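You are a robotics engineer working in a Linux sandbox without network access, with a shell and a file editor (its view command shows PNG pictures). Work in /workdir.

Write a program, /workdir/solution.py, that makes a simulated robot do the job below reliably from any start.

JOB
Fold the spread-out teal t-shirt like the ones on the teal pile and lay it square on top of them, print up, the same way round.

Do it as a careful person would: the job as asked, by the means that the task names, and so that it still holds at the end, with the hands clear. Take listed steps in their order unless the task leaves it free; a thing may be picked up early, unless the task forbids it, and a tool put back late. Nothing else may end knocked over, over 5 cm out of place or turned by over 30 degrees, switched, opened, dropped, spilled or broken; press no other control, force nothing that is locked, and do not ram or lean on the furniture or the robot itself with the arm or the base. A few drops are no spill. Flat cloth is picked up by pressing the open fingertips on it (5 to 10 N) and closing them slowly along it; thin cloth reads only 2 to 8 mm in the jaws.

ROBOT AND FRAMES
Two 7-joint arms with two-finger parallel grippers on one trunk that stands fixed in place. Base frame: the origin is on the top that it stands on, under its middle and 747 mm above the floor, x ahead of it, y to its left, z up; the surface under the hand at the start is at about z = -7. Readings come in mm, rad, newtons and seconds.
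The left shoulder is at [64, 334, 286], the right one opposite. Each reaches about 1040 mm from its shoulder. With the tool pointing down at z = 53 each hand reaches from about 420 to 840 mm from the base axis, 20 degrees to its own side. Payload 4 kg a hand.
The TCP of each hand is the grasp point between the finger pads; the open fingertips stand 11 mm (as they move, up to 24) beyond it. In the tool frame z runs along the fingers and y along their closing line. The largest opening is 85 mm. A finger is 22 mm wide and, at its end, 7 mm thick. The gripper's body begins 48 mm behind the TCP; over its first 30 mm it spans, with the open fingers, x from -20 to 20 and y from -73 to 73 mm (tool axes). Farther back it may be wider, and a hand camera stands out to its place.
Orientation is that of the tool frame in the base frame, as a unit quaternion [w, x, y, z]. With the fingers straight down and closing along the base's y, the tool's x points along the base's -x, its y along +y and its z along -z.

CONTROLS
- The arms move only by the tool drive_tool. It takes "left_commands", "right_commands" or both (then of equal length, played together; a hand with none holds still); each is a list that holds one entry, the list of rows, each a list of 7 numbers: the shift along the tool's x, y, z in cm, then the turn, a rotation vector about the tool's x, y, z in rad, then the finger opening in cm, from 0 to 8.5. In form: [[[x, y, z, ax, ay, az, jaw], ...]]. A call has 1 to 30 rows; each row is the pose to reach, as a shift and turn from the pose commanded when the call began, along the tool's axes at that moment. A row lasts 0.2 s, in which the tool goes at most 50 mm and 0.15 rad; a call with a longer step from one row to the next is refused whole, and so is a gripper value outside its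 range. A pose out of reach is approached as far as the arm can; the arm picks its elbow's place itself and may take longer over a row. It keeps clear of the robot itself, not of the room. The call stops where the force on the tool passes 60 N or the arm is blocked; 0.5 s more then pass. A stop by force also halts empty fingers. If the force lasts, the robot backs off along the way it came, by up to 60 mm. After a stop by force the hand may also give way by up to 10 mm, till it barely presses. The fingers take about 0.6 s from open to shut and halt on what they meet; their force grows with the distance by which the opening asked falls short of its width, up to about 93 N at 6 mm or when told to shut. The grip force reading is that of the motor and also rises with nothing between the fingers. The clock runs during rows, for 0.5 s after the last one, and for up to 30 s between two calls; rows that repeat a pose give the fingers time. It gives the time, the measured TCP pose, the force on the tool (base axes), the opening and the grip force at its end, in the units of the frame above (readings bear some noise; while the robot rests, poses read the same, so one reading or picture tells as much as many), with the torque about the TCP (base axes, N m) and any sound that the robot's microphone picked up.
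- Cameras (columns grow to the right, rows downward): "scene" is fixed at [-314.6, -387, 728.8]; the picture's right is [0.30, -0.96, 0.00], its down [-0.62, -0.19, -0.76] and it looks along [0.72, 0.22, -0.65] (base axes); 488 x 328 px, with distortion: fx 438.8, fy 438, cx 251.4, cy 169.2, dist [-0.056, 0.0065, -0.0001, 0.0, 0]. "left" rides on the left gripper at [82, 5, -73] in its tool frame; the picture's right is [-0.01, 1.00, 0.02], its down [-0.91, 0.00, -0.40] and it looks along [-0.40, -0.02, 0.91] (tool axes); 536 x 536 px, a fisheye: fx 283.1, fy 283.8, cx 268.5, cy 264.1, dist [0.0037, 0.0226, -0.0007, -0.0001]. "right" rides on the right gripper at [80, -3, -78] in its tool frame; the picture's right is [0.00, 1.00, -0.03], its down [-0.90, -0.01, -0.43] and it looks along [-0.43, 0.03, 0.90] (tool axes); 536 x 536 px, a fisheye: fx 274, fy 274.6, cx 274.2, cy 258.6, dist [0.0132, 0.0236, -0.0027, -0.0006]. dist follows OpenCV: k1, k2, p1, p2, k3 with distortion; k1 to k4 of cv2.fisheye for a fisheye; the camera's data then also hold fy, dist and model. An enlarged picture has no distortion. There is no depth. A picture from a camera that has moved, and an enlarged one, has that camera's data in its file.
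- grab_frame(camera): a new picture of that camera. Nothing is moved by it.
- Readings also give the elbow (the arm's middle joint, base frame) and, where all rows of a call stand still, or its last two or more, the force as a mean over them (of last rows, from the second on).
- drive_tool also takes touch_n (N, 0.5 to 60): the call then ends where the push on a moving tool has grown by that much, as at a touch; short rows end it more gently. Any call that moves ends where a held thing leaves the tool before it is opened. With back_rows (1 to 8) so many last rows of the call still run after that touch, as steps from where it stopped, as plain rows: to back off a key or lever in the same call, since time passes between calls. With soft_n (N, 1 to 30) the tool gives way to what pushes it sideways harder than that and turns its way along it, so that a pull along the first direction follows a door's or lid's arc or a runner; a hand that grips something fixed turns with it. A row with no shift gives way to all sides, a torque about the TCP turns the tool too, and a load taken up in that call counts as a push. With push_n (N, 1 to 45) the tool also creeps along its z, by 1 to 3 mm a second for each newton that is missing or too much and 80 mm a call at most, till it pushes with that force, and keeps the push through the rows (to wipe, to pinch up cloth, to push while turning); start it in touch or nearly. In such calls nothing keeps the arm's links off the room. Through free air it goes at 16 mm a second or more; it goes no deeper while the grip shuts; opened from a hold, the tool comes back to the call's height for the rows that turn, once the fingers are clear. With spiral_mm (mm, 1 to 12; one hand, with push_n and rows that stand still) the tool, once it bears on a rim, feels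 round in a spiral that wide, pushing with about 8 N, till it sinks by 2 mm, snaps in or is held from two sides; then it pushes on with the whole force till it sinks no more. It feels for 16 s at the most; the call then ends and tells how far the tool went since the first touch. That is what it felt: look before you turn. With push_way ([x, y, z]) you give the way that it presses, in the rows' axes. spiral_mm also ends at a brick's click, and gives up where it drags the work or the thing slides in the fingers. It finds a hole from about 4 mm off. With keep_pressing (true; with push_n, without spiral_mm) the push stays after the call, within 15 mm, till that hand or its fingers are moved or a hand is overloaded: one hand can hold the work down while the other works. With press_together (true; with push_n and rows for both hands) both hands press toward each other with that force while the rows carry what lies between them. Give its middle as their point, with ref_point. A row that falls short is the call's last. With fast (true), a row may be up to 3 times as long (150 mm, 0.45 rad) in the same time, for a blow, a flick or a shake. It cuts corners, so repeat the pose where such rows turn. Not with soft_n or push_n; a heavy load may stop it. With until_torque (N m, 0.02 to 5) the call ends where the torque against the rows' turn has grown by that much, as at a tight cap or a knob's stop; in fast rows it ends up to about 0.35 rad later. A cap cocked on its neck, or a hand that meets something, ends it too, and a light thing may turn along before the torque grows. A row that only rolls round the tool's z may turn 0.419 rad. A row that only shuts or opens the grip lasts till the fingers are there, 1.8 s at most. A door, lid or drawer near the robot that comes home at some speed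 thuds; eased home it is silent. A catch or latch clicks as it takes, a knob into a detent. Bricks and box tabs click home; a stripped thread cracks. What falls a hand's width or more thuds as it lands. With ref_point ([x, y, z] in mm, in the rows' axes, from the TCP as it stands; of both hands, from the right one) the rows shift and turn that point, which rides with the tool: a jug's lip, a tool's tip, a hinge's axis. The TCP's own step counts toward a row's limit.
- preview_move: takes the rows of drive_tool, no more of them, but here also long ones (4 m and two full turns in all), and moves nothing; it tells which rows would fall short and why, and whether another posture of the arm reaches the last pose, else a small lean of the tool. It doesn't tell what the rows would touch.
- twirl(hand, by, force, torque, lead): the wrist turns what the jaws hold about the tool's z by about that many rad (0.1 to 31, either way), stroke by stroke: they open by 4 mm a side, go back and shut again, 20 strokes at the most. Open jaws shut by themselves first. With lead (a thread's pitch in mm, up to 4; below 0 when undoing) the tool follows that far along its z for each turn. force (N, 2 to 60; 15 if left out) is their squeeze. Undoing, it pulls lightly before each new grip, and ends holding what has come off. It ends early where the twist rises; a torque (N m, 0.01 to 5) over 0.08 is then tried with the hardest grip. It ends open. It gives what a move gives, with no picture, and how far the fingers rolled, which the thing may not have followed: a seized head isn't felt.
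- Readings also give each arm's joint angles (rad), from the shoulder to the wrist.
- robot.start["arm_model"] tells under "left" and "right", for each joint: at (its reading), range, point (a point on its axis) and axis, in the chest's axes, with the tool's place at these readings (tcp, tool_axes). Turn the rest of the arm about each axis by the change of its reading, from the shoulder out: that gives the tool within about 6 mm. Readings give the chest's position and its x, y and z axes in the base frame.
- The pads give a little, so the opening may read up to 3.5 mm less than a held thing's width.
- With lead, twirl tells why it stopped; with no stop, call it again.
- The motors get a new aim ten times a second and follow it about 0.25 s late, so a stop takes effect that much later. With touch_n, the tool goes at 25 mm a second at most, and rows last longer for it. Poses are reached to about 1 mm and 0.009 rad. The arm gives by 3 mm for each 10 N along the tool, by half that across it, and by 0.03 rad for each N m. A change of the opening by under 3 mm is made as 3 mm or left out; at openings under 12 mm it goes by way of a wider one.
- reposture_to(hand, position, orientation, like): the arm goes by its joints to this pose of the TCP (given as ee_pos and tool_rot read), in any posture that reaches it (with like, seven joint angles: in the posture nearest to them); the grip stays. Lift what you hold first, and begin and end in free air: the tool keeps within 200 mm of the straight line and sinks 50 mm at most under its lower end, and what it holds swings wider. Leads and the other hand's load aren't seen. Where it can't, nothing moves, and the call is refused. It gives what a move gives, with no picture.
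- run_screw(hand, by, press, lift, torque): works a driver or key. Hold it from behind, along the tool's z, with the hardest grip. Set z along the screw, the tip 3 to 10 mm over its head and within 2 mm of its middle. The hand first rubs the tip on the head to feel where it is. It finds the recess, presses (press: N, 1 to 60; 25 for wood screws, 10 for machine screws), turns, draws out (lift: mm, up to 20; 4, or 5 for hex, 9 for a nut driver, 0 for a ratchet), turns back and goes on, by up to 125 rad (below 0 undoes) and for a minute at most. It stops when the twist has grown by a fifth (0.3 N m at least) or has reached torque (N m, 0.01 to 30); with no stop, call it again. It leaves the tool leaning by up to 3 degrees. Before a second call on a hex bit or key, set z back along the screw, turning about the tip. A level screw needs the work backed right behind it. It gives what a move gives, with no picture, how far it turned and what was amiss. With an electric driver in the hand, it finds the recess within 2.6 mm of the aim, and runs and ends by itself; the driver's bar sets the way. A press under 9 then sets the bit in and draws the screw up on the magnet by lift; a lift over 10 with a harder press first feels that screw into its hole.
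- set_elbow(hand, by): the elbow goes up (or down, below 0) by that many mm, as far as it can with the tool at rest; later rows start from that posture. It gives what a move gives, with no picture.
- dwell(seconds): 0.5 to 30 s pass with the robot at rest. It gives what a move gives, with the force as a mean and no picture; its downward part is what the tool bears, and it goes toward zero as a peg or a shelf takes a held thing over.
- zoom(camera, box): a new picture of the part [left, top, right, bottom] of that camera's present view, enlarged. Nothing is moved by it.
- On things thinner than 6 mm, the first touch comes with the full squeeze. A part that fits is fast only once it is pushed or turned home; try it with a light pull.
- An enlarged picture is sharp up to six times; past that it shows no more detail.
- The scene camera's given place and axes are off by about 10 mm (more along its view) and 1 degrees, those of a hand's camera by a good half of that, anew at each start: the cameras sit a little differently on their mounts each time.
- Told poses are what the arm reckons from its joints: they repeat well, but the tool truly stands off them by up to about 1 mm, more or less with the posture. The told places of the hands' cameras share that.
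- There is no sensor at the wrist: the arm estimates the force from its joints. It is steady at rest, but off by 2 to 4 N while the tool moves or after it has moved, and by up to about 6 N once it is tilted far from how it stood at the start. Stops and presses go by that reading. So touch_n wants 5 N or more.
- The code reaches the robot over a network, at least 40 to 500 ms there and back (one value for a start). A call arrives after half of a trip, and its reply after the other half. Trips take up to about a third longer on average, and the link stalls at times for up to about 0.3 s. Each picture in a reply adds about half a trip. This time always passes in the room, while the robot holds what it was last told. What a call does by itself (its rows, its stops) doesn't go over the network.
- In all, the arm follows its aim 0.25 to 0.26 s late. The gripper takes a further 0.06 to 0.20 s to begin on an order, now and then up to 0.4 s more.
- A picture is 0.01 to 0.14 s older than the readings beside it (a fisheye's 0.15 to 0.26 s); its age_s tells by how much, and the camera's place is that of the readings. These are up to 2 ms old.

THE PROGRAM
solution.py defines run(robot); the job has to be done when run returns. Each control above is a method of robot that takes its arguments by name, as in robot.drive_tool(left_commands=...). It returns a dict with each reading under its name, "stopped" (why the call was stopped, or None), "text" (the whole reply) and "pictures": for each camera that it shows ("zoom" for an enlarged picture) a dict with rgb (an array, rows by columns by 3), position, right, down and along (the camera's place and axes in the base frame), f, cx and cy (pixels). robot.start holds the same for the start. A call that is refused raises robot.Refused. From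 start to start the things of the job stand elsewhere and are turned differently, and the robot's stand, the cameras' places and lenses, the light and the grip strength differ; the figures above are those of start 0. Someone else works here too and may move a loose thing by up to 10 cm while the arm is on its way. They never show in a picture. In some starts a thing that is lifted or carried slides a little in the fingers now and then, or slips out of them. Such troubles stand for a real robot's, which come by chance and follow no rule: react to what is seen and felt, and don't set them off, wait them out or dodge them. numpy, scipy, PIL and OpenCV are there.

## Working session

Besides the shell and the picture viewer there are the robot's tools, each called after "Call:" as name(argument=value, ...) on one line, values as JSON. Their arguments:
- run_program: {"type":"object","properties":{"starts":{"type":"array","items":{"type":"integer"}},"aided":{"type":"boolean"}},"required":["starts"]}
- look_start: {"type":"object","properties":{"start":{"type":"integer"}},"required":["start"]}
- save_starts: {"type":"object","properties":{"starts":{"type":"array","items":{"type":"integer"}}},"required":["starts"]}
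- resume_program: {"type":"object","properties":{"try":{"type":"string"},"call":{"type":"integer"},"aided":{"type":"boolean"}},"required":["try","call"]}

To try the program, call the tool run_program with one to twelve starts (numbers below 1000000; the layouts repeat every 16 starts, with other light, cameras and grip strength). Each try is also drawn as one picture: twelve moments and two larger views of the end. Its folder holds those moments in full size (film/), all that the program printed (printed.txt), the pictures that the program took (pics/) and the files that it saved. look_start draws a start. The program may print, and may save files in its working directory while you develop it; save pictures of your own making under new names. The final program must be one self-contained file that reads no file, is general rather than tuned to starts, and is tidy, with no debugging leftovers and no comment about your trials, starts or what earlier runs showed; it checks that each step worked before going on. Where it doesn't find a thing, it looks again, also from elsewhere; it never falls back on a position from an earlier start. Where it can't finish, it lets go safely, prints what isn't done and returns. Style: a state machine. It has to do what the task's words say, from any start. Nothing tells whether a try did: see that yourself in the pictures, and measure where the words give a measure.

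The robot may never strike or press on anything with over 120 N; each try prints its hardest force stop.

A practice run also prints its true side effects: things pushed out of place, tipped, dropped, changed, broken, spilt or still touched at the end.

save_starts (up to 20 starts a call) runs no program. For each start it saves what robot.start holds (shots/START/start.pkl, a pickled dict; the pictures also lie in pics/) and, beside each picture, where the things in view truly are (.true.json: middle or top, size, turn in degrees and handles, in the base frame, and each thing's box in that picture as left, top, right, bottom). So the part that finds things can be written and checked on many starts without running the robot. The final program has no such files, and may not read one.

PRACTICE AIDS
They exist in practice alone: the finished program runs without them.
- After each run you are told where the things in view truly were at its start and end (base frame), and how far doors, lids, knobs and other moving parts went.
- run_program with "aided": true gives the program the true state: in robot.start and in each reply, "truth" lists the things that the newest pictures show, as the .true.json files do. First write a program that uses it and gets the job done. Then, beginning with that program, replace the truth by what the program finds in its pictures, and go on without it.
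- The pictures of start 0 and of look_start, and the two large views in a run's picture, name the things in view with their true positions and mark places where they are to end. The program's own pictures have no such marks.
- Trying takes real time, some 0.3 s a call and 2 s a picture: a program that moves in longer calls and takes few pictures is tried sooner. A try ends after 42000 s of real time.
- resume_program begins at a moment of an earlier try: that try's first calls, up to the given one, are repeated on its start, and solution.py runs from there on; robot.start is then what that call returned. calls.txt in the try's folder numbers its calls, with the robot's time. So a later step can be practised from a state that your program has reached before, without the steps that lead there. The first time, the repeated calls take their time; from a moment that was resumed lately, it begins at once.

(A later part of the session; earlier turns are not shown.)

Call:
run_program(starts=[1,2,3,4,6,7,8,9,10,12,13,14], aided=true)

```text
start 1: the program crashed; ended at 143 s after 62 calls; force stops 0; side effects: club tee is still touched; picture: runs/013_start1/film.png
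truly, at the start (base frame, mm): teal t-shirt middle [274.0, -96.0, -5.0], its own corners (two of the hem, then the upper outer ends) [[58.0, -164.0, -6.0], [276.0, -322.0, -3.0], [495.0, -148.0, -5.0], [157.0, 98.0, -5.0]], the middle of its top edge [369.0, 34.0, -6.0], 100% lying open; folded teal t-shirt middle [384.0, -491.0, 22.0], turned -58.0 degrees; pigment bottle middle [497.0, -756.0, 44.0], turned -65.0 degrees; folded teal t-shirt middle [386.0, -501.0, 2.0], turned -61.0 degrees
truly, at the end (base frame, mm): teal t-shirt middle [373.0, -505.0, 49.0], its own corners (two of the hem, then the upper outer ends) [[415.0, -440.0, 44.0], [453.0, -501.0, 47.0], [386.0, -481.0, 49.0], [417.0, -482.0, 53.0]], the middle of its top edge [443.0, -465.0, 35.0], 25% lying open; folded teal t-shirt middle [384.0, -491.0, 22.0], turned -58.0 degrees; folded teal t-shirt middle [386.0, -501.0, 2.0], turned -61.0 degrees; pigment bottle middle [497.0, -756.0, 44.0], turned -65.0 degrees
3 g0.0 q[1.1,0.4,-0.0,1.9,0.0,0.8,1.4] | [307,-148,157] Fz0.1 w35.9 g0.0 q[0.8,0.2,0.3,2.2,-0.2,0.8,-0.6]
#52 follow<travel t121.6 r420 [256,-97,88] Fz-0.7 w36.3 g0.0 q[1.0,0.6,-0.3,1.8,0.4,0.6,2.3] | [325,-150,90] Fz1.2 w35.9 g0.1 q[0.8,0.4,0.3,2.2,-0.4,0.6,-0.7]
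PREVIEW every row is in reach
#54 follow<take_hold t123.5 r424 [257,-97,26] Fz0.8 w36.3 g0.1 q[1.0,0.7,-0.2,1.9,0.5,0.5,2.2] | [324,-147,28] Fz0.0 w35.9 g0.2 q[0.6,0.6,0.2,2.2,-0.6,0.4,-0.6]
#55 press<take_hold t125.9 r447 [258,-98,19] Fz5.8 w36.3 g1.2 q[1.0,0.7,-0.2,1.9,0.5,0.4,2.2] | [324,-147,22] Fz2.7 w35.9 g0.1 q[0.6,0.6,0.2,2.2,-0.6,0.4,-0.5]
#56 press<take_hold t128.2 r476 [258,-98,19] Fz5.5 w36.3 g1.0 q[1.0,0.7,-0.2,1.9,0.5,0.4,2.2] | [324,-147,21] Fz5.8 w35.9 g0.4 q[0.6,0.6,0.2,2.2,-0.6,0.4,-0.5]
   TRUTH [[173.0, -243.0, -6.0], [213.0, -273.0, -6.0], [309.0, -13.0, -7.0], [372.0, -61.0, -3.0]] [389.0, 13.0, -6.0] 16.0
MOVED False
#58 follow<pinch t130.6 r511 [257,-98,20] Fz7.1 w4.4 g83.4 q[1.0,0.7,-0.2,1.9,0.5,0.4,2.2] | [324,-147,22] Fz9.4 w4.4 g83.6 q[0.6,0.6,0.2,2.2,-0.6,0.4,-0.5]
#59 follow<stack t133.6 r555 [259,-100,222] Fz-2.5 w4.1 g83.2 q[0.9,0.4,-0.4,1.7,0.3,1.0,2.4] | [321,-147,226] Fz1.0 w4.4 g84.0 q[0.9,0.2,0.5,2.0,-0.2,1.1,-0.9]
#60 follow<stack t137.8 r626 [450,-406,235] Fz-0.4 w4.1 g83.7 q[1.2,1.2,-0.2,0.2,0.6,1.3,2.9] | [486,-462,238] Fz0.5 w4.4 g83.4 q[0.1,0.5,0.7,1.6,-0.4,1.3,-0.3]
   TRUTH [[478.0, -429.0, 65.0], [468.0, -477.0, 57.0], [432.0, -446.0, 107.0], [481.0, -450.0, 96.0]] [488.0, -440.0, 64.0] 234.0
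PILEFLAME [(array([-2.585,  1.211]), np.float64(0.011974139158804853))]
#62 follow<stack t142.4 r708 [299,-504,67] Fz-2.5 w4.1 g83.6 q[1.3,1.4,-0.3,0.4,0.5,0.9,2.7] | [345,-562,76] Fz8.1 w4.4 g83.5 q[-0.1,0.5,0.7,2.2,-0.5,0.4,0.1]
Traceback (most recent call last):
  File "solution.py", line 963, in run
    Job(Spy(robot)).run()
    ~~~~~~~~~~~~~~~~~~~^^
  File "solution.py", line 706, in run
    state = steps[state]()
  File "solution.py", line 958, in g
    return f(self)
  File "solution.py", line 885, in stack
    self.arms.follow(path[7:], speed=100)
    ~~~~~~~~~~~~~~~~^^^^^^^^^^^^^^^^^^^^^
  File "solution.py", line 598, in follow
    raise Trouble(self.reply["stopped"] or "a pose was out of reach")
<run_path>.Trouble: a pose was out of reach

start 2: the program ran to its end; ended at 155 s after 79 calls; force stops 0; side effects: none; picture: runs/013_start2/film.png
truly, at the start (base frame, mm): teal t-shirt middle [253.0, -138.0, 2.0], its own corners (two of the hem, then the upper outer ends) [[100.0, 29.0, 2.0], [48.0, -235.0, 4.0], [298.0, -360.0, 2.0], [379.0, 50.0, 2.0]], the middle of its top edge [411.0, -170.0, 1.0], 100% lying open; folded teal t-shirt middle [204.0, -535.0, 30.0], turned -84.0 degrees; folded teal t-shirt middle [202.0, -545.0, 9.0], turned -86.0 degrees; large beaker middle [286.0, 265.0, 48.0], turned -61.0 degrees
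truly, at the end (base frame, mm): teal t-shirt middle [193.0, -534.0, 53.0], its own corners (two of the hem, then the upper outer ends) [[245.0, -429.0, 21.0], [261.0, -585.0, 47.0], [238.0, -553.0, 53.0], [240.0, -522.0, 45.0]], the middle of its top edge [282.0, -520.0, 41.0], 31% lying open; folded teal t-shirt middle [204.0, -535.0, 30.0], turned -84.0 degrees; folded teal t-shirt middle [202.0, -545.0, 9.0], turned -86.0 degrees; large beaker middle [286.0, 265.0, 48.0], turned -61.0 degrees
w<let_go t131.5 r801 [142,-480,155] Fz-1.6 w24.8 g0.1 q[1.3,1.3,-0.8,0.3,0.5,1.2,-0.0] | [136,-599,160] Fz-1.7 w24.8 g0.1 q[-1.3,0.3,0.1,2.1,-0.1,1.0,0.1]
== verify after call 64
#65 follow<travel t133.6 r802 [155,-394,179] Fz-0.1 w24.8 g0.1 q[1.0,1.1,-0.8,0.9,0.4,1.1,-0.1] | [145,-585,176] Fz-1.0 w24.8 g0.0 q[-1.3,0.2,0.1,2.1,-0.1,1.0,-0.0]
   !! left hand out of reach, approached as far as the arm can: row 3 (row 3: the arm would meet the other arm; short by 24.0 mm and 0.017 rad)
#66 raise_elbows<travel t135.7 r804 [154,-394,179] Fz-0.1 w24.8 g0.0 q[1.2,1.0,-0.3,0.9,-0.1,1.0,0.2] | [145,-585,176] Fz-1.1 w24.8 g0.0 q[-1.2,0.2,0.1,2.1,-0.1,1.0,-0.0]
#67 follow<travel t136.6 r804 [154,-394,179] Fz-0.2 w24.8 g0.1 q[1.2,1.0,-0.3,0.9,-0.1,1.0,0.2] | [147,-580,181] Fz-1.2 w24.8 g0.0 q[-1.2,0.2,0.1,2.1,-0.1,1.0,-0.0]
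   !! left hand out of reach, approached as far as the arm can: row 1 (row 1: the arm would meet the other arm; short by 33.0 mm and 0.017 rad)
#68 raise_elbows<travel t137.6 r805 [154,-394,179] Fz-0.6 w24.8 g0.1 q[1.2,0.9,-0.2,0.9,-0.2,1.0,0.2] | [147,-580,181] Fz-1.4 w24.8 g0.1 q[-1.2,0.2,0.1,2.1,-0.1,1.0,-0.0]
#69 travel<look t141.8 r807 [226,240,403] Fz0.6 w24.8 g0.1 q[1.3,-0.4,0.5,1.8,0.2,1.7,0.6] | [147,-580,181] Fz-1.0 w24.8 g0.1 q[-1.2,0.2,0.1,2.1,-0.1,1.0,-0.0]
#70 travel<look t144.1 r808 [227,239,403] Fz0.6 w24.8 g0.1 q[1.3,-0.4,0.5,1.8,0.2,1.7,0.6] | [198,-497,315] Fz-0.8 w24.8 g0.0 q[-1.6,-0.2,-0.5,2.0,-0.1,1.4,-0.4]
#71 follow<travel t144.9 r809 [227,238,363] Fz0.0 w24.8 g0.1 q[1.3,-0.4,0.5,1.9,0.2,1.6,0.6] | [197,-497,276] Fz0.1 w24.8 g0.0 q[-1.6,-0.2,-0.5,2.1,-0.1,1.2,-0.4]
   TRUTH [[245.0, -429.0, 21.0], [261.0, -585.0, 47.0], [238.0, -553.0, 53.0], [240.0, -522.0, 45.0]] [282.0, -520.0, 41.0] 83.0
   TRUTH [[245.0, -429.0, 21.0], [261.0, -585.0, 47.0], [238.0, -553.0, 53.0], [240.0, -522.0, 45.0]] [282.0, -520.0, 41.0] 83.0
#75 follow<travel t149.1 r812 [227,238,364] Fz0.2 w24.8 g0.1 q[1.3,-0.4,0.5,1.9,0.2,1.6,0.6] | [190,-311,110] Fz0.4 w24.8 g0.1 q[-1.5,-0.9,-1.6,2.5,-0.6,1.0,-1.1]
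#76 raise_elbows<travel t152.7 r814 [227,238,364] Fz0.2 w24.8 g0.2 q[1.3,-0.4,0.5,1.9,0.2,1.6,0.6] | [190,-311,111] Fz-0.1 w24.8 g0.0 q[-2.2,-0.4,-2.7,2.5,0.3,0.7,-2.3]
#77 follow<_v t153.7 r814 [227,238,364] Fz0.2 w24.8 g0.0 q[1.3,-0.4,0.5,1.9,0.2,1.6,0.6] | [190,-311,45] Fz1.5 w24.8 g0.1 q[-2.1,-0.7,-2.7,2.5,0.1,0.4,-2.2]
   TRUTH [[245.0, -429.0, 21.0], [261.0, -585.0, 47.0], [238.0, -553.0, 53.0], [240.0, -522.0, 45.0]] [282.0, -520.0, 41.0] 83.0

start 3: the program ran to its end; ended at 153 s after 75 calls; force stops 0; side effects: none; picture: runs/013_start3/film.png
truly, at the start (base frame, mm): teal t-shirt middle [274.0, -64.0, -4.0], its own corners (two of the hem, then the upper outer ends) [[68.0, 30.0, -5.0], [125.0, -233.0, -2.0], [404.0, -249.0, -4.0], [316.0, 159.0, -4.0]], the middle of its top edge [431.0, -30.0, -5.0], 100% lying open; kitchen roll middle [569.0, -601.0, 108.0], turned -107.0 degrees; folded teal t-shirt middle [264.0, -435.0, 23.0], turned -79.0 degrees; folded teal t-shirt middle [263.0, -445.0, 3.0], turned -81.0 degrees
truly, at the end (base frame, mm): teal t-shirt middle [259.0, -435.0, 48.0], its own corners (two of the hem, then the upper outer ends) [[315.0, -357.0, 39.0], [326.0, -465.0, 38.0], [304.0, -400.0, 50.0], [286.0, -443.0, 41.0]], the middle of its top edge [343.0, -415.0, 34.0], 29% lying open; folded teal t-shirt middle [257.0, -436.0, 23.0], turned -77.0 degrees; folded teal t-shirt middle [262.0, -445.0, 3.0], turned -81.0 degrees
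88] Fz0.2 w36.5 g0.1 q[0.8,0.4,-0.2,2.4,-0.1,0.2,0.5] | [271,-113,88] Fz1.3 w35.9 g0.1 q[0.4,0.4,-0.1,2.4,-0.8,0.4,-1.1]
PREVIEW every row is in reach
#59 follow<take_hold t124.5 r572 [242,20,28] Fz0.5 w36.5 g0.0 q[0.8,0.6,-0.2,2.4,-0.1,-0.1,0.4] | [267,-95,29] Fz0.4 w35.9 g0.1 q[0.2,0.6,-0.4,2.4,-1.0,0.0,-0.9]
#60 press<take_hold t126.6 r593 [242,18,22] Fz6.9 w36.9 g0.3 q[0.8,0.6,-0.2,2.4,-0.1,-0.1,0.4] | [267,-92,22] Fz6.9 w35.9 g0.9 q[0.2,0.7,-0.5,2.4,-1.0,-0.0,-0.9]
   TRUTH [[84.0, -46.0, -5.0], [98.0, -101.0, -5.0], [342.0, 29.0, -1.0], [345.0, -42.0, -6.0]] [417.0, 4.0, -5.0] 15.0
MOVED False
#62 follow<pinch t128.3 r629 [244,17,23] Fz8.2 w4.0 g70.7 q[0.8,0.6,-0.2,2.4,-0.1,-0.1,0.4] | [266,-92,23] Fz10.7 w4.8 g70.6 q[0.2,0.7,-0.5,2.4,-1.0,-0.0,-0.9]
#63 follow<stack t131.0 r673 [242,17,227] Fz-0.2 w4.0 g70.7 q[0.8,0.1,-0.2,2.1,-0.1,0.7,0.4] | [267,-90,226] Fz-0.2 w4.8 g70.3 q[0.7,0.0,0.1,2.2,-0.4,0.9,-1.7]
#64 follow<stack t134.9 r717 [358,-362,242] Fz1.3 w4.0 g71.4 q[1.1,1.0,-0.1,0.4,0.1,1.4,0.2] | [379,-469,240] Fz-0.6 w4.8 g70.5 q[-0.1,0.3,0.7,1.8,-0.4,1.3,-0.5]
   TRUTH [[346.0, -362.0, 61.0], [353.0, -451.0, 67.0], [376.0, -393.0, 99.0], [358.0, -434.0, 116.0]] [400.0, -406.0, 65.0] 232.0
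PILEFLAME [(array([-1.136, -0.568]), np.float64(0.02338388437974137))]
#66 follow<stack t138.6 r770 [190,-396,76] Fz0.8 w4.0 g70.5 q[1.3,1.1,-0.1,0.9,0.1,0.9,-0.0] | [208,-503,75] Fz0.8 w4.8 g70.6 q[-0.5,0.5,0.7,2.3,-0.6,0.8,0.3]
#67 follow<let_go t141.1 r792 [191,-384,154] Fz0.2 w25.3 g0.0 q[1.3,0.9,-0.2,0.9,0.1,1.0,-0.0] | [210,-514,153] Fz-0.2 w24.9 g0.0 q[-0.4,0.3,0.8,2.2,-0.4,1.0,0.1]
== verify after call 67
#68 follow<travel t145.9 r794 [226,240,363] Fz0.4 w25.3 g0.0 q[0.7,-0.3,0.1,1.9,0.0,1.5,0.8] | [256,-397,269] Fz1.0 w24.9 g0.0 q[0.1,-0.2,0.3,2.2,0.1,1.2,-1.2]
   TRUTH [[315.0, -357.0, 39.0], [326.0, -465.0, 38.0], [304.0, -400.0, 50.0], [286.0, -443.0, 41.0]] [343.0, -415.0, 34.0] 71.0
   TRUTH [[315.0, -357.0, 39.0], [326.0, -465.0, 38.0], [304.0, -400.0, 50.0], [286.0, -443.0, 41.0]] [343.0, -415.0, 34.0] 71.0
#72 follow<travel t150.5 r798 [226,239,363] Fz0.4 w25.3 g0.0 q[0.7,-0.3,0.1,1.9,0.0,1.5,0.8] | [228,-216,105] Fz-0.6 w24.9 g0.1 q[0.7,0.4,-0.3,2.4,0.5,0.8,-2.8]
#73 follow<_v t151.5 r799 [226,239,363] Fz0.4 w25.3 g0.1 q[0.7,-0.3,0.1,1.9,0.0,1.5,0.8] | [228,-216,40] Fz0.7 w24.9 g0.0 q[1.0,0.6,-0.0,2.4,0.6,0.5,-2.9]
   TRUTH [[315.0, -357.0, 39.0], [326.0, -465.0, 38.0], [304.0, -400.0, 50.0], [286.0, -443.0, 41.0]] [343.0, -415.0, 34.0] 71.0

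start 4: the program crashed; ended at 81 s after 38 calls; force stops 0; side effects: none; picture: runs/013_start4/film.png
truly, at the start (base frame, mm): teal t-shirt middle [238.0, -142.0, 1.0], its own corners (two of the hem, then the upper outer ends) [[123.0, 52.0, 0.0], [18.0, -196.0, 3.0], [238.0, -369.0, 1.0], [400.0, 17.0, 1.0]], the middle of its top edge [387.0, -205.0, 0.0], 100% lying open; large beaker middle [371.0, -687.0, 47.0], turned 26.0 degrees; folded teal t-shirt middle [110.0, -519.0, 28.0], turned -98.0 degrees; folded teal t-shirt middle [105.0, -527.0, 8.0], turned -101.0 degrees
truly, at the end (base frame, mm): teal t-shirt middle [238.0, -142.0, 1.0], its own corners (two of the hem, then the upper outer ends) [[123.0, 52.0, 0.0], [18.0, -196.0, 3.0], [238.0, -369.0, 1.0], [400.0, 17.0, 1.0]], the middle of its top edge [387.0, -205.0, 0.0], 100% lying open
-1.2,-0.6,2.1,-0.6,2.0,-2.7] | [271,-163,257] Fz0.0 w25.9 g0.1 q[0.8,-0.0,0.2,2.1,0.0,1.1,0.2]
   !! left hand out of reach, approached as far as the arm can: row 1
#36 follow<travel t80.0 r58 [188,144,265] Fz1.0 w25.9 g0.0 q[-1.4,-1.2,-0.7,2.1,-0.7,2.0,-2.6] | [377,-133,99] Fz0.3 w25.9 g0.1 q[0.5,0.5,-0.1,2.1,0.1,0.6,2.1]
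   !! left hand out of reach, approached as far as the arm can: row 16 (row 16: the arm would meet the robot's body; short by 4.0 mm and 0.07 rad)
#37 raise_elbows<travel t81.0 r59 [188,144,265] Fz1.0 w25.9 g0.1 q[-1.4,-1.2,-0.7,2.1,-0.7,2.0,-2.6] | [377,-133,99] Fz0.4 w25.9 g0.0 q[0.5,0.5,-0.1,2.1,0.1,0.6,2.1]
   !! left hand out of reach, approached as far as the arm can: row 1
# 38 reposture_to REFUSED it found no way there; nothing moved
Traceback (most recent call last):
  File "solution.py", line 623, in travel
    self.reply = self.robot.reposture_to(hand=hand, position=(tcp + 40 * UP).tolist(),
                 ~~~~~~~~~~~~~~~~~~~~~~~^^^^^^^^^^^^^^^^^^^^^^^^^^^^^^^^^^^^^^^^^^^^^^
  File "solution.py", line 908, in call
    try: l=getattr(s.r,name)(**kw)
           ~~~~~~~~~~~~~~~~~^^^^^^
Refused: it found no way there; nothing moved

The above exception was the direct cause of the following exception:

Traceback (most recent call last):
  File "solution.py", line 963, in run
    Job(Spy(robot)).run()
    ~~~~~~~~~~~~~~~~~~~^^
  File "solution.py", line 706, in run
    state = steps[state]()
  File "solution.py", line 958, in g
    return f(self)
  File "solution.py", line 857, in fold_side
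    path = self.take_hold(paths, 26.0)
  File "solution.py", line 830, in take_hold
    self.arms.travel(drawn_back(path[0], 75), jaws=opening)
    ~~~~~~~~~~~~~~~~^^^^^^^^^^^^^^^^^^^^^^^^^^^^^^^^^^^^^^^
  File "solution.py", line 626, in travel
    raise Trouble(str(refusal)) from refusal
<run_path>.Trouble: it found no way there; nothing moved

start 6: the program ran to its end; ended at 158 s after 78 calls; force stops 0; side effects: none; picture: runs/013_start6/film.png
truly, at the start (base frame, mm): teal t-shirt middle [274.0, -159.0, 0.0], its own corners (two of the hem, then the upper outer ends) [[60.0, -85.0, 0.0], [141.0, -342.0, 2.0], [421.0, -331.0, 1.0], [295.0, 67.0, 1.0]], the middle of its top edge [428.0, -110.0, 0.0], 100% lying open; spray bottle middle [591.0, -521.0, 133.0], turned -153.0 degrees; large beaker middle [518.0, -667.0, 47.0], turned 110.0 degrees; folded teal t-shirt middle [225.0, -512.0, 28.0], turned -83.0 degrees; folded teal t-shirt middle [223.0, -522.0, 8.0], turned -86.0 degrees
truly, at the end (base frame, mm): teal t-shirt middle [221.0, -511.0, 54.0], its own corners (two of the hem, then the upper outer ends) [[272.0, -412.0, 35.0], [264.0, -593.0, 60.0], [262.0, -505.0, 52.0], [290.0, -515.0, 42.0]], the middle of its top edge [309.0, -498.0, 40.0], 28% lying open; folded teal t-shirt middle [225.0, -512.0, 28.0], turned -83.0 degrees; folded teal t-shirt middle [223.0, -522.0, 8.0], turned -86.0 degrees; spray bottle middle [591.0, -521.0, 133.0], turned -153.0 degrees
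l 62
#63 follow<travel t132.6 r792 [166,-389,171] Fz-0.9 w24.8 g0.1 q[1.5,0.9,0.4,0.9,-0.6,1.1,0.3] | [168,-565,171] Fz-0.8 w24.8 g0.0 q[-1.6,0.3,-0.4,2.1,0.0,1.0,-0.3]
   !! left hand out of reach, approached as far as the arm can: row 3 (row 3: the arm would meet the other arm; short by 37.0 mm and 0.017 rad)
#64 raise_elbows<travel t133.8 r793 [167,-390,172] Fz-0.6 w24.8 g0.1 q[1.5,0.9,0.3,0.9,-0.5,1.1,0.3] | [169,-565,171] Fz-0.7 w24.8 g0.1 q[-1.6,0.3,-0.4,2.1,0.0,1.0,-0.3]
#65 follow<travel t134.7 r794 [167,-390,171] Fz-0.6 w24.8 g0.0 q[1.5,0.9,0.3,0.9,-0.5,1.1,0.3] | [172,-560,176] Fz-1.2 w24.8 g0.0 q[-1.6,0.3,-0.4,2.1,-0.0,1.0,-0.3]
   !! left hand out of reach, approached as far as the arm can: row 1 (row 1: the arm would meet the other arm; short by 33.0 mm and 0.017 rad)
#66 raise_elbows<travel t135.8 r794 [167,-390,171] Fz-0.7 w24.8 g0.2 q[1.5,0.9,0.3,0.9,-0.5,1.1,0.3] | [172,-561,176] Fz-1.2 w24.8 g0.1 q[-1.6,0.3,-0.4,2.1,-0.0,1.0,-0.3]
#67 raise_elbows<travel t136.8 r795 [167,-390,171] Fz-0.5 w24.8 g0.1 q[1.5,0.9,0.3,0.9,-0.5,1.1,0.3] | [172,-561,176] Fz-1.2 w24.8 g0.1 q[-1.6,0.3,-0.4,2.1,-0.0,1.0,-0.3]
#68 travel<look t141.3 r797 [226,239,402] Fz0.3 w24.8 g0.1 q[1.6,-0.4,0.6,1.8,0.2,1.7,0.4] | [172,-560,176] Fz-1.1 w24.8 g0.0 q[-1.6,0.3,-0.4,2.1,-0.0,1.0,-0.3]
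#69 travel<look t143.6 r799 [227,239,402] Fz0.3 w24.8 g0.0 q[1.6,-0.4,0.6,1.8,0.2,1.7,0.4] | [220,-473,313] Fz0.4 w24.8 g0.1 q[-1.6,-0.3,-0.6,2.0,-0.2,1.4,-0.4]
#70 follow<travel t144.6 r799 [226,239,364] Fz0.0 w24.8 g0.1 q[1.6,-0.4,0.6,1.9,0.3,1.6,0.4] | [218,-474,273] Fz-0.3 w24.8 g0.1 q[-1.6,-0.2,-0.6,2.1,-0.1,1.2,-0.4]
   TRUTH [[272.0, -412.0, 35.0], [264.0, -593.0, 60.0], [262.0, -505.0, 52.0], [290.0, -515.0, 42.0]] [309.0, -498.0, 40.0] 80.0
   TRUTH [[272.0, -412.0, 35.0], [264.0, -593.0, 60.0], [262.0, -505.0, 52.0], [290.0, -515.0, 42.0]] [309.0, -498.0, 40.0] 80.0
#74 follow<travel t149.5 r803 [226,239,363] Fz-0.2 w24.8 g0.0 q[1.5,-0.5,0.6,1.9,0.3,1.6,0.4] | [207,-290,108] Fz1.1 w24.8 g0.0 q[-1.4,-1.0,-1.5,2.5,-0.7,1.0,-1.0]
#75 raise_elbows<travel t153.6 r806 [226,239,363] Fz-0.1 w24.8 g0.1 q[1.5,-0.5,0.6,1.9,0.3,1.6,0.4] | [207,-290,109] Fz-0.8 w24.8 g0.0 q[-2.2,-0.3,-2.8,2.5,0.3,0.7,-2.4]
#76 follow<_v t156.4 r807 [226,239,363] Fz0.0 w24.8 g0.0 q[1.5,-0.5,0.6,1.9,0.3,1.6,0.4] | [207,-290,43] Fz-0.5 w24.8 g0.1 q[-1.8,-0.7,-2.3,2.5,-0.4,0.4,-1.6]
   TRUTH [[272.0, -412.0, 35.0], [264.0, -593.0, 60.0], [262.0, -505.0, 52.0], [290.0, -515.0, 42.0]] [309.0, -498.0, 40.0] 80.0

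start 7: the program ran to its end; ended at 152 s after 79 calls; force stops 0; side effects: none; picture: runs/013_start7/film.png
truly, at the start (base frame, mm): teal t-shirt middle [282.0, -148.0, -3.0], its own corners (two of the hem, then the upper outer ends) [[122.0, 12.0, -3.0], [82.0, -255.0, -1.0], [338.0, -368.0, -2.0], [399.0, 46.0, -2.0]], the middle of its top edge [441.0, -172.0, -3.0], 100% lying open; folded teal t-shirt middle [203.0, -534.0, 25.0], turned -84.0 degrees; folded teal t-shirt middle [201.0, -543.0, 5.0], turned -87.0 degrees; large beaker middle [148.0, -831.0, 44.0], turned 11.0 degrees
truly, at the end (base frame, mm): teal t-shirt middle [210.0, -538.0, 46.0], its own corners (two of the hem, then the upper outer ends) [[281.0, -465.0, 45.0], [251.0, -597.0, 37.0], [291.0, -584.0, 36.0], [264.0, -520.0, 42.0]], the middle of its top edge [287.0, -511.0, 42.0], 33% lying open; folded teal t-shirt middle [201.0, -534.0, 25.0], turned -84.0 degrees; folded teal t-shirt middle [199.0, -543.0, 5.0], turned -87.0 degrees
0.0, 46.0], [268.0, -602.0, 60.0], [307.0, -586.0, 60.0], [311.0, -523.0, 81.0]] [330.0, -519.0, 60.0] 230.0
PILEFLAME [(array([-1.181,  0.064]), np.float64(0.02892598486846154))]
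#65 follow<stack t129.3 r933 [136,-485,74] Fz3.3 w4.1 g15.8 q[1.4,1.3,0.2,0.3,-0.5,1.2,0.2] | [140,-592,76] Fz1.1 w3.5 g17.6 q[-1.3,0.4,0.1,2.2,-0.2,0.6,0.1]
#66 follow<let_go t131.7 r960 [144,-471,150] Fz1.4 w25.2 g0.2 q[1.4,1.2,0.2,0.3,-0.4,1.3,0.2] | [137,-599,155] Fz-0.8 w24.4 g0.1 q[-1.3,0.3,0.1,2.1,-0.2,0.9,0.1]
== verify after call 66
#67 follow<travel t133.2 r961 [154,-396,173] Fz0.6 w25.2 g0.1 q[1.4,0.9,0.2,0.9,-0.5,1.1,0.4] | [146,-584,172] Fz-1.1 w24.4 g0.1 q[-1.2,0.2,0.1,2.2,-0.1,0.9,-0.0]
   !! left hand out of reach, approached as far as the arm can: row 3 (row 3: the arm would meet the other arm; short by 34.0 mm and 0.017 rad)
#68 follow<travel t134.1 r962 [154,-397,172] Fz0.3 w25.2 g0.1 q[1.4,0.9,0.2,0.9,-0.5,1.1,0.4] | [149,-579,177] Fz-1.4 w24.4 g0.1 q[-1.2,0.2,0.1,2.2,-0.1,0.9,-0.0]
   !! left hand out of reach, approached as far as the arm can: row 1 (row 1: the arm would meet the other arm; short by 34.0 mm and 0.035 rad)
#69 travel<look t138.3 r965 [226,239,403] Fz1.2 w25.2 g0.0 q[1.4,-0.4,0.5,1.8,0.2,1.7,0.6] | [149,-579,177] Fz-1.5 w24.4 g0.0 q[-1.2,0.2,0.1,2.2,-0.1,0.9,-0.0]
#70 travel<look t140.7 r966 [226,239,403] Fz1.0 w25.2 g0.0 q[1.4,-0.4,0.5,1.8,0.2,1.7,0.6] | [199,-495,312] Fz-1.5 w24.4 g0.0 q[-1.6,-0.2,-0.5,2.0,-0.1,1.3,-0.4]
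#71 follow<travel t141.6 r967 [227,239,363] Fz0.9 w25.2 g0.0 q[1.4,-0.4,0.5,1.9,0.2,1.6,0.6] | [198,-493,271] Fz0.6 w24.4 g0.1 q[-1.6,-0.2,-0.5,2.1,-0.1,1.2,-0.4]
   TRUTH [[281.0, -465.0, 45.0], [251.0, -597.0, 37.0], [291.0, -584.0, 36.0], [264.0, -520.0, 42.0]] [287.0, -511.0, 42.0] 71.0
   TRUTH [[281.0, -465.0, 45.0], [251.0, -597.0, 37.0], [291.0, -584.0, 36.0], [264.0, -520.0, 42.0]] [287.0, -511.0, 42.0] 71.0
#75 follow<travel t146.0 r970 [227,239,363] Fz1.2 w25.2 g0.0 q[1.4,-0.4,0.5,1.9,0.2,1.6,0.6] | [196,-307,106] Fz-0.2 w24.4 g0.0 q[-1.5,-0.9,-1.6,2.5,-0.6,0.9,-1.1]
#76 raise_elbows<travel t149.7 r972 [227,239,363] Fz1.2 w25.2 g0.0 q[1.4,-0.4,0.5,1.9,0.2,1.6,0.6] | [196,-307,107] Fz-0.3 w24.4 g0.1 q[-2.2,-0.4,-2.8,2.5,0.3,0.7,-2.3]
#77 follow<_v t150.9 r973 [227,239,363] Fz1.3 w25.2 g0.1 q[1.4,-0.4,0.5,1.9,0.2,1.6,0.6] | [196,-307,42] Fz0.7 w24.4 g0.0 q[-2.2,-0.6,-2.7,2.5,0.1,0.4,-2.2]
   TRUTH [[281.0, -465.0, 45.0], [251.0, -597.0, 37.0], [291.0, -584.0, 36.0], [264.0, -520.0, 42.0]] [287.0, -511.0, 42.0] 71.0

start 8: the program crashed; ended at 135 s after 58 calls; force stops 0; side effects: none; picture: runs/013_start8/film.png
truly, at the start (base frame, mm): teal t-shirt middle [273.0, -147.0, 2.0], its own corners (two of the hem, then the upper outer ends) [[51.0, -101.0, 2.0], [164.0, -345.0, 4.0], [440.0, -300.0, 3.0], [265.0, 80.0, 3.0]], the middle of its top edge [419.0, -80.0, 1.0], 100% lying open; folded teal t-shirt middle [276.0, -506.0, 30.0], turned -75.0 degrees; spray bottle middle [531.0, -727.0, 135.0], turned -129.0 degrees; folded teal t-shirt middle [275.0, -515.0, 10.0], turned -78.0 degrees
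truly, at the end (base frame, mm): teal t-shirt middle [260.0, -118.0, 9.0], its own corners (two of the hem, then the upper outer ends) [[97.0, -187.0, 1.0], [99.0, -201.0, 1.0], [335.0, -82.0, 9.0], [333.0, -89.0, 9.0]], the middle of its top edge [401.0, -52.0, 1.0], 49% lying open; folded teal t-shirt middle [276.0, -506.0, 30.0], turned -75.0 degrees; folded teal t-shirt middle [275.0, -515.0, 10.0], turned -78.0 degrees
5   0.084]
    1 [63. 63. 64. 65. 64. 64. 64. 63. 63. 63. 64. 64. 63. 66. 67. 67.]
    -1 [70. 69. 70. 70. 71. 71. 71. 72. 73. 72. 73. 72. 72. 73. 72. 75.]
== stack after call 51
PLAN 9.6 [[236.34, -93.32, 0.55, -1.15, -0.1, 0.23], [262.24, -151.84, 0.55, -1.15, 0.23, -0.51]]
#52 follow<travel t118.4 r592 [226,-70,94] Fz0.9 w36.3 g0.1 q[1.2,0.5,0.0,2.1,-0.0,0.3,0.0] | [284,-200,84] Fz0.3 w35.7 g0.1 q[0.2,0.5,0.4,2.4,-0.9,0.9,-0.2]
PREVIEW left hand would fall short: row 7 (row 7: the arm would meet the other arm; short by 65.0 mm and 0.07 rad; no clear posture reaches the last pose from here; it does with the tool turned by [-0.244, -0.052, 0.052] rad about the base axes)
PLAN 34.3 [[236.34, -93.32, 0.55, 1.99, -0.15, 0.31], [262.24, -151.84, 0.55, -1.15, 0.03, -0.06]]
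#54 follow<travel t125.4 r597 [222,-63,92] Fz-0.7 w36.3 g0.0 q[0.8,0.5,-0.5,2.2,1.2,0.3,2.0] | [265,-158,98] Fz0.6 w35.7 g0.0 q[1.1,0.3,0.6,2.4,-0.5,0.5,-1.2]
PREVIEW left hand would fall short: row 7, 8, 9 (row 7: joint 7 at its end (1 is at the shoulder); short by 28.0 mm and 0.052 rad; no clear posture reaches the last pose from here; it does with the tool turned by [-0.227, 0.122, -0.052] rad about the base axes)
PLAN 35.7 [[236.34, -93.32, 0.55, 1.99, -0.24, 0.52], [262.24, -151.84, 0.55, 1.99, 0.09, -0.21]]
#56 follow<travel t132.5 r602 [213,-44,81] Fz-0.9 w36.3 g0.1 q[0.7,0.6,-0.7,2.5,2.4,0.6,0.8] | [272,-173,95] Fz1.3 w35.7 g0.1 q[0.0,0.4,-0.4,2.4,-0.2,0.4,1.8]
#57 raise_elbows<travel t134.4 r603 [213,-44,81] Fz0.7 w36.3 g0.2 q[1.0,0.5,-0.3,2.5,2.8,0.5,0.3] | [272,-173,96] Fz1.2 w35.7 g0.1 q[0.0,0.4,-0.4,2.4,-0.2,0.4,1.8]
PREVIEW left hand would fall short: row 7, 8, 9 (row 7: joint 7 at its end (1 is at the shoulder); short by 24.0 mm and 0.052 rad; another posture of the arm reaches the last pose)
Traceback (most recent call last):
  File "solution.py", line 963, in run
    Job(Spy(robot)).run()
    ~~~~~~~~~~~~~~~~~~~^^
  File "solution.py", line 706, in run
    state = steps[state]()
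  File "solution.py", line 958, in g
    return f(self)
  File "solution.py", line 880, in stack
    path = self.take_hold(paths, P['jaw'])
  File "solution.py", line 834, in take_hold
    raise Trouble("the arms can't reach this fold")
<run_path>.Trouble: the arms can't reach this fold

start 9: the program crashed; ended at 101 s after 43 calls; force stops 0; side effects: none; picture: runs/013_start9/film.png
truly, at the start (base frame, mm): teal t-shirt middle [230.0, -115.0, -6.0], its own corners (two of the hem, then the upper outer ends) [[8.0, -158.0, -6.0], [206.0, -340.0, -4.0], [443.0, -191.0, -5.0], [135.0, 91.0, -5.0]], the middle of its top edge [339.0, 4.0, -6.0], 100% lying open; folded teal t-shirt middle [335.0, -471.0, 22.0], turned -54.0 degrees; folded teal t-shirt middle [337.0, -480.0, 2.0], turned -57.0 degrees; kitchen roll middle [652.0, -316.0, 107.0], turned 41.0 degrees
truly, at the end (base frame, mm): teal t-shirt middle [209.0, -94.0, -3.0], its own corners (two of the hem, then the upper outer ends) [[55.0, -197.0, -6.0], [160.0, -297.0, -6.0], [400.0, -153.0, -4.0], [281.0, -55.0, -7.0]], the middle of its top edge [295.0, 42.0, -6.0], 77% lying open; folded teal t-shirt middle [335.0, -471.0, 22.0], turned -54.0 degrees; folded teal t-shirt middle [337.0, -480.0, 2.0], turned -57.0 degrees; kitchen roll middle [652.0, -316.0, 107.0], turned 41.0 degrees
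,0.7,0.6,1.7,-0.5,0.8,-1.8] | [277,-89,90] Fz-1.6 w25.9 g0.1 q[0.9,0.6,0.2,1.9,-0.3,1.0,0.3]
   !! left hand out of reach, approached as far as the arm can: row 4 (row 4: the arm would meet the other arm; short by 6.0 mm and 0.07 rad)
#41 raise_elbows<travel t96.0 r255 [190,-171,89] Fz-2.4 w25.5 g0.0 q[1.6,0.7,0.3,1.7,-0.2,0.7,-2.0] | [277,-89,90] Fz-1.5 w25.9 g0.0 q[0.9,0.6,0.2,1.9,-0.3,1.0,0.3]
#42 follow<travel t100.2 r258 [255,-94,87] Fz-2.4 w25.5 g0.0 q[1.3,0.5,0.2,2.0,-0.1,0.3,-1.8] | [303,-140,58] Fz-3.3 w25.9 g0.4 q[0.7,0.7,0.2,1.9,-0.3,1.0,0.5]
   !! stops so far: 1
   !! stopped in row 13 (right hand): the arm was blocked (hand on the other arm); the commanded pose is now the measured one
# 43 reposture_to REFUSED it found no way there; nothing moved
Traceback (most recent call last):
  File "solution.py", line 623, in travel
    self.reply = self.robot.reposture_to(hand=hand, position=(tcp + 40 * UP).tolist(),
                 ~~~~~~~~~~~~~~~~~~~~~~~^^^^^^^^^^^^^^^^^^^^^^^^^^^^^^^^^^^^^^^^^^^^^^
  File "solution.py", line 908, in call
    try: l=getattr(s.r,name)(**kw)
           ~~~~~~~~~~~~~~~~~^^^^^^
Refused: it found no way there; nothing moved

The above exception was the direct cause of the following exception:

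Traceback (most recent call last):
  File "solution.py", line 963, in run
    Job(Spy(robot)).run()
    ~~~~~~~~~~~~~~~~~~~^^
  File "solution.py", line 706, in run
    state = steps[state]()
  File "solution.py", line 958, in g
    return f(self)
  File "solution.py", line 857, in fold_side
    path = self.take_hold(paths, 26.0)
  File "solution.py", line 830, in take_hold
    self.arms.travel(drawn_back(path[0], 75), jaws=opening)
    ~~~~~~~~~~~~~~~~^^^^^^^^^^^^^^^^^^^^^^^^^^^^^^^^^^^^^^^
  File "solution.py", line 626, in travel
    raise Trouble(str(refusal)) from refusal
<run_path>.Trouble: it found no way there; nothing moved

start 10: the program crashed; ended at 125 s after 56 calls; force stops 0; side effects: club tee is still touched; picture: runs/013_start10/film.png
truly, at the start (base frame, mm): teal t-shirt middle [294.0, 199.0, -3.0], its own corners (two of the hem, then the upper outer ends) [[156.0, 378.0, -3.0], [83.0, 119.0, -1.0], [322.0, -26.0, -2.0], [435.0, 376.0, -2.0]], the middle of its top edge [449.0, 155.0, -3.0], 100% lying open; folded teal t-shirt middle [100.0, -168.0, 25.0], turned -102.0 degrees; folded teal t-shirt middle [95.0, -176.0, 5.0], turned -105.0 degrees
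truly, at the end (base frame, mm): teal t-shirt middle [281.0, 176.0, 3.0], its own corners (two of the hem, then the upper outer ends) [[124.0, 239.0, -3.0], [121.0, 219.0, -3.0], [377.0, 215.0, -4.0], [341.0, 121.0, -1.0]], the middle of its top edge [422.0, 130.0, -3.0], 45% lying open; folded teal t-shirt middle [100.0, -168.0, 25.0], turned -102.0 degrees; folded teal t-shirt middle [95.0, -176.0, 5.0], turned -105.0 degrees
-1.4]
#46 follow<let_go t100.7 r514 [413,212,108] Fz-2.1 w19.5 g0.0 q[0.5,0.4,0.4,2.1,-0.6,0.6,0.6] | [164,277,103] Fz-0.7 w20.0 g0.0 q[1.4,1.1,0.3,0.7,-0.5,1.6,-1.4]
== inspect after call 46
#47 follow<travel t104.5 r517 [250,330,363] Fz-2.6 w19.5 g0.0 q[0.5,-0.3,0.3,1.9,0.1,1.5,0.0] | [238,196,358] Fz-0.3 w20.0 g0.0 q[1.4,0.6,0.5,0.9,-0.3,1.7,-1.3]
   TRUTH [[111.0, 230.0, -3.0], [113.0, 219.0, -3.0], [390.0, 211.0, -4.0], [353.0, 117.0, -1.0]] [434.0, 126.0, -3.0] 18.0
SHIRT [ 99.817 216.742] -15.274640857275758 6.910896883599856 353.6532700735162 [244.624   0.052]
    1 [68. 68. 70. 70. 71. 71. 71. 71. 71. 70. 70. 71. 72. 75. 74. 75.]
    -1 [60. 59. 60. 60. 60. 60. 60. 61. 61. 61. 62. 61. 61. 63. 64. 66.]
== stack after call 49
PLAN 9.1 [[283.78, 221.38, -4.65, 1.3, -0.02, -0.06], [258.56, 128.75, -4.65, -1.84, -0.14, -0.5]]
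#50 follow<travel t113.0 r523 [282,216,93] Fz-2.0 w25.5 g0.1 q[0.6,0.3,0.1,2.4,0.1,0.4,-1.9] | [246,82,78] Fz-0.1 w26.0 g0.0 q[0.5,0.7,-0.9,2.3,-1.0,-0.5,-1.8]
#51 raise_elbows<travel t116.5 r525 [282,216,93] Fz-2.0 w25.5 g0.0 q[0.6,0.3,0.1,2.4,0.1,0.4,-1.9] | [246,82,78] Fz2.2 w26.0 g0.0 q[0.9,0.6,-0.3,2.3,-0.1,-0.2,-2.8]
PREVIEW every row is in reach
#53 follow<take_hold t119.0 r537 [282,219,30] Fz-0.7 w25.5 g0.0 q[0.6,0.5,0.1,2.5,0.1,0.2,-2.0] | [254,111,26] Fz1.0 w26.0 g0.1 q[0.9,0.7,-0.3,2.2,-0.2,-0.3,-2.6]
#54 press<take_hold t121.4 r560 [283,219,23] Fz6.5 w26.0 g0.5 q[0.6,0.6,0.1,2.5,0.1,0.1,-1.9] | [255,114,22] Fz6.1 w26.0 g0.4 q[0.9,0.8,-0.3,2.2,-0.2,-0.4,-2.6]
   TRUTH [[112.0, 232.0, -3.0], [114.0, 219.0, -3.0], [389.0, 212.0, -4.0], [352.0, 118.0, -1.0]] [433.0, 127.0, -3.0] 19.0
MOVED False
#56 follow<pinch t124.4 r608 [284,219,23] Fz8.0 w2.9 g30.2 q[0.6,0.5,0.1,2.5,0.1,0.1,-1.9] | [255,114,22] Fz2.3 w0.0 g32.6 q[0.8,0.8,-0.3,2.2,-0.2,-0.3,-2.6]
Traceback (most recent call last):
  File "solution.py", line 963, in run
    Job(Spy(robot)).run()
    ~~~~~~~~~~~~~~~~~~~^^
  File "solution.py", line 706, in run
    state = steps[state]()
  File "solution.py", line 958, in g
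    return f(self)
  File "solution.py", line 880, in stack
    path = self.take_hold(paths, P['jaw'])
  File "solution.py", line 843, in take_hold
    raise Trouble("the cloth was not caught")
<run_path>.Trouble: the cloth was not caught

start 12: the program ran to its end; ended at 137 s after 69 calls; force stops 0; side effects: none; picture: runs/013_start12/film.png
truly, at the start (base frame, mm): teal t-shirt middle [276.0, -145.0, -4.0], its own corners (two of the hem, then the upper outer ends) [[64.0, -224.0, -4.0], [289.0, -371.0, -2.0], [499.0, -187.0, -3.0], [149.0, 42.0, -3.0]], the middle of its top edge [364.0, -11.0, -4.0], 100% lying open; folded teal t-shirt middle [414.0, -492.0, 24.0], turned -55.0 degrees; folded teal t-shirt middle [417.0, -501.0, 4.0], turned -57.0 degrees; spray bottle middle [728.0, -321.0, 129.0], turned 85.0 degrees
truly, at the end (base frame, mm): teal t-shirt middle [424.0, -500.0, 48.0], its own corners (two of the hem, then the upper outer ends) [[430.0, -445.0, 49.0], [507.0, -527.0, 16.0], [511.0, -499.0, 35.0], [459.0, -477.0, 53.0]], the middle of its top edge [485.0, -442.0, 36.0], 33% lying open; folded teal t-shirt middle [414.0, -492.0, 24.0], turned -55.0 degrees; folded teal t-shirt middle [417.0, -501.0, 4.0], turned -57.0 degrees; spray bottle middle [728.0, -321.0, 129.0], turned 85.0 degrees
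w26.5 g0.1 q[1.3,0.6,-0.1,1.9,0.8,0.5,-1.5] | [356,-210,88] Fz0.0 w26.5 g0.1 q[0.3,0.5,0.1,2.0,-0.4,0.8,-0.4]
PREVIEW every row is in reach
#53 follow<take_hold t100.9 r463 [252,-146,27] Fz1.6 w26.5 g0.0 q[1.4,0.7,0.0,1.9,0.8,0.3,-1.6] | [340,-200,29] Fz1.0 w26.5 g0.0 q[0.3,0.7,0.1,2.1,-0.4,0.6,-0.4]
#54 press<take_hold t103.0 r483 [253,-147,24] Fz7.1 w26.5 g0.3 q[1.4,0.8,0.0,1.9,0.8,0.3,-1.6] | [338,-199,24] Fz7.0 w26.5 g0.1 q[0.3,0.7,0.1,2.1,-0.5,0.6,-0.4]
   TRUTH [[170.0, -296.0, -4.0], [244.0, -336.0, -4.0], [318.0, -82.0, -5.0], [360.0, -115.0, -2.0]] [381.0, -29.0, -4.0] 18.0
MOVED False
#56 follow<pinch t109.2 r574 [255,-148,24] Fz8.2 w6.5 g3.0 q[1.4,0.8,0.1,1.9,0.8,0.3,-1.6] | [338,-198,24] Fz7.0 w3.5 g27.3 q[0.3,0.7,0.1,2.1,-0.5,0.6,-0.3]
#57 follow<stack t112.2 r662 [256,-148,220] Fz1.6 w4.0 g29.4 q[1.1,0.4,-0.3,1.7,0.5,0.8,-1.1] | [335,-200,222] Fz-0.7 w3.2 g26.9 q[0.3,0.2,0.1,2.0,-0.3,1.2,-0.6]
#58 follow<stack t115.4 r710 [472,-391,234] Fz0.2 w4.0 g30.1 q[1.0,1.1,-0.4,0.4,0.5,1.2,-0.2] | [527,-469,238] Fz0.6 w3.2 g26.7 q[-0.1,0.6,0.4,1.3,-0.3,1.5,-0.4]
   TRUTH [[466.0, -426.0, 51.0], [514.0, -531.0, 53.0], [525.0, -481.0, 69.0], [510.0, -436.0, 103.0]] [510.0, -430.0, 54.0] 225.0
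PILEFLAME [(array([-2.12 ,  4.444]), np.float64(0.015454457829224832))]
#60 follow<stack t119.9 r831 [333,-490,70] Fz2.6 w4.0 g29.6 q[1.2,1.4,-0.3,0.4,0.5,1.0,-0.5] | [385,-569,70] Fz0.5 w3.2 g27.1 q[-0.4,0.7,0.4,1.8,-0.3,0.9,0.0]
#61 follow<let_go t122.4 r859 [322,-474,143] Fz0.2 w24.8 g0.0 q[1.2,1.2,-0.4,0.4,0.5,1.1,-0.5] | [390,-574,150] Fz-0.9 w25.2 g0.1 q[-0.4,0.6,0.4,1.7,-0.3,1.1,-0.0]
== verify after call 61
#62 follow<travel t127.9 r862 [228,238,361] Fz1.4 w24.8 g0.0 q[0.3,-0.3,-0.2,1.9,0.0,1.5,0.4] | [391,-462,269] Fz0.1 w25.2 g0.0 q[-0.0,0.2,0.4,1.8,-0.1,1.2,-0.5]
   TRUTH [[430.0, -445.0, 49.0], [507.0, -527.0, 16.0], [511.0, -499.0, 35.0], [459.0, -477.0, 53.0]] [485.0, -442.0, 36.0] 77.0
   TRUTH [[430.0, -445.0, 49.0], [507.0, -527.0, 16.0], [511.0, -499.0, 35.0], [459.0, -477.0, 53.0]] [485.0, -442.0, 36.0] 77.0
#66 follow<travel t133.1 r866 [227,236,361] Fz0.4 w24.8 g0.1 q[0.3,-0.2,-0.2,1.9,0.1,1.6,0.4] | [294,-306,106] Fz-0.7 w25.2 g0.2 q[0.8,0.3,0.3,2.5,0.6,0.5,-2.0]
#67 follow<_v t135.6 r867 [227,236,361] Fz0.3 w24.8 g0.1 q[0.3,-0.2,-0.2,1.9,0.1,1.6,0.4] | [296,-306,40] Fz0.7 w25.2 g0.1 q[-0.0,0.7,-0.8,2.5,1.4,0.9,-3.0]
   TRUTH [[430.0, -445.0, 49.0], [507.0, -527.0, 16.0], [511.0, -499.0, 35.0], [459.0, -477.0, 53.0]] [485.0, -442.0, 36.0] 77.0

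start 13: the program ran to its end; ended at 147 s after 76 calls; force stops 0; side effects: none; picture: runs/013_start13/film.png
truly, at the start (base frame, mm): teal t-shirt middle [296.0, -75.0, -5.0], its own corners (two of the hem, then the upper outer ends) [[91.0, 21.0, -5.0], [144.0, -243.0, -3.0], [423.0, -263.0, -4.0], [341.0, 147.0, -4.0]], the middle of its top edge [454.0, -44.0, -5.0], 100% lying open; spray bottle middle [606.0, -508.0, 128.0], turned 168.0 degrees; folded teal t-shirt middle [241.0, -472.0, 23.0], turned -84.0 degrees; folded teal t-shirt middle [239.0, -481.0, 3.0], turned -87.0 degrees
truly, at the end (base frame, mm): teal t-shirt middle [233.0, -470.0, 47.0], its own corners (two of the hem, then the upper outer ends) [[294.0, -425.0, 49.0], [309.0, -556.0, 45.0], [259.0, -418.0, 59.0], [279.0, -483.0, 46.0]], the middle of its top edge [318.0, -456.0, 34.0], 28% lying open; folded teal t-shirt middle [232.0, -472.0, 23.0], turned -84.0 degrees; folded teal t-shirt middle [234.0, -483.0, 3.0], turned -88.0 degrees
.4 r355 [267,1,27] Fz1.0 w49.9 g0.1 q[0.7,0.6,-0.3,2.3,-0.2,-0.1,0.7] | [288,-101,28] Fz-1.0 w49.9 g0.1 q[0.1,0.7,-0.4,2.4,-1.4,0.1,-0.4]
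#60 press<take_hold t114.4 r377 [267,0,21] Fz0.8 w49.9 g0.2 q[0.7,0.7,-0.3,2.3,-0.2,-0.1,0.7] | [287,-98,20] Fz4.3 w49.9 g0.9 q[-0.0,0.8,-0.7,2.4,-1.4,-0.1,-0.4]
#61 press<take_hold t116.5 r403 [268,-2,20] Fz5.7 w49.9 g0.6 q[0.7,0.7,-0.3,2.3,-0.2,-0.1,0.7] | [287,-98,20] Fz6.3 w49.9 g2.2 q[-0.0,0.8,-0.7,2.4,-1.4,-0.1,-0.4]
   TRUTH [[104.0, -55.0, -5.0], [129.0, -127.0, -5.0], [356.0, 13.0, -2.0], [378.0, -94.0, -6.0]] [439.0, -10.0, -5.0] 16.0
MOVED False
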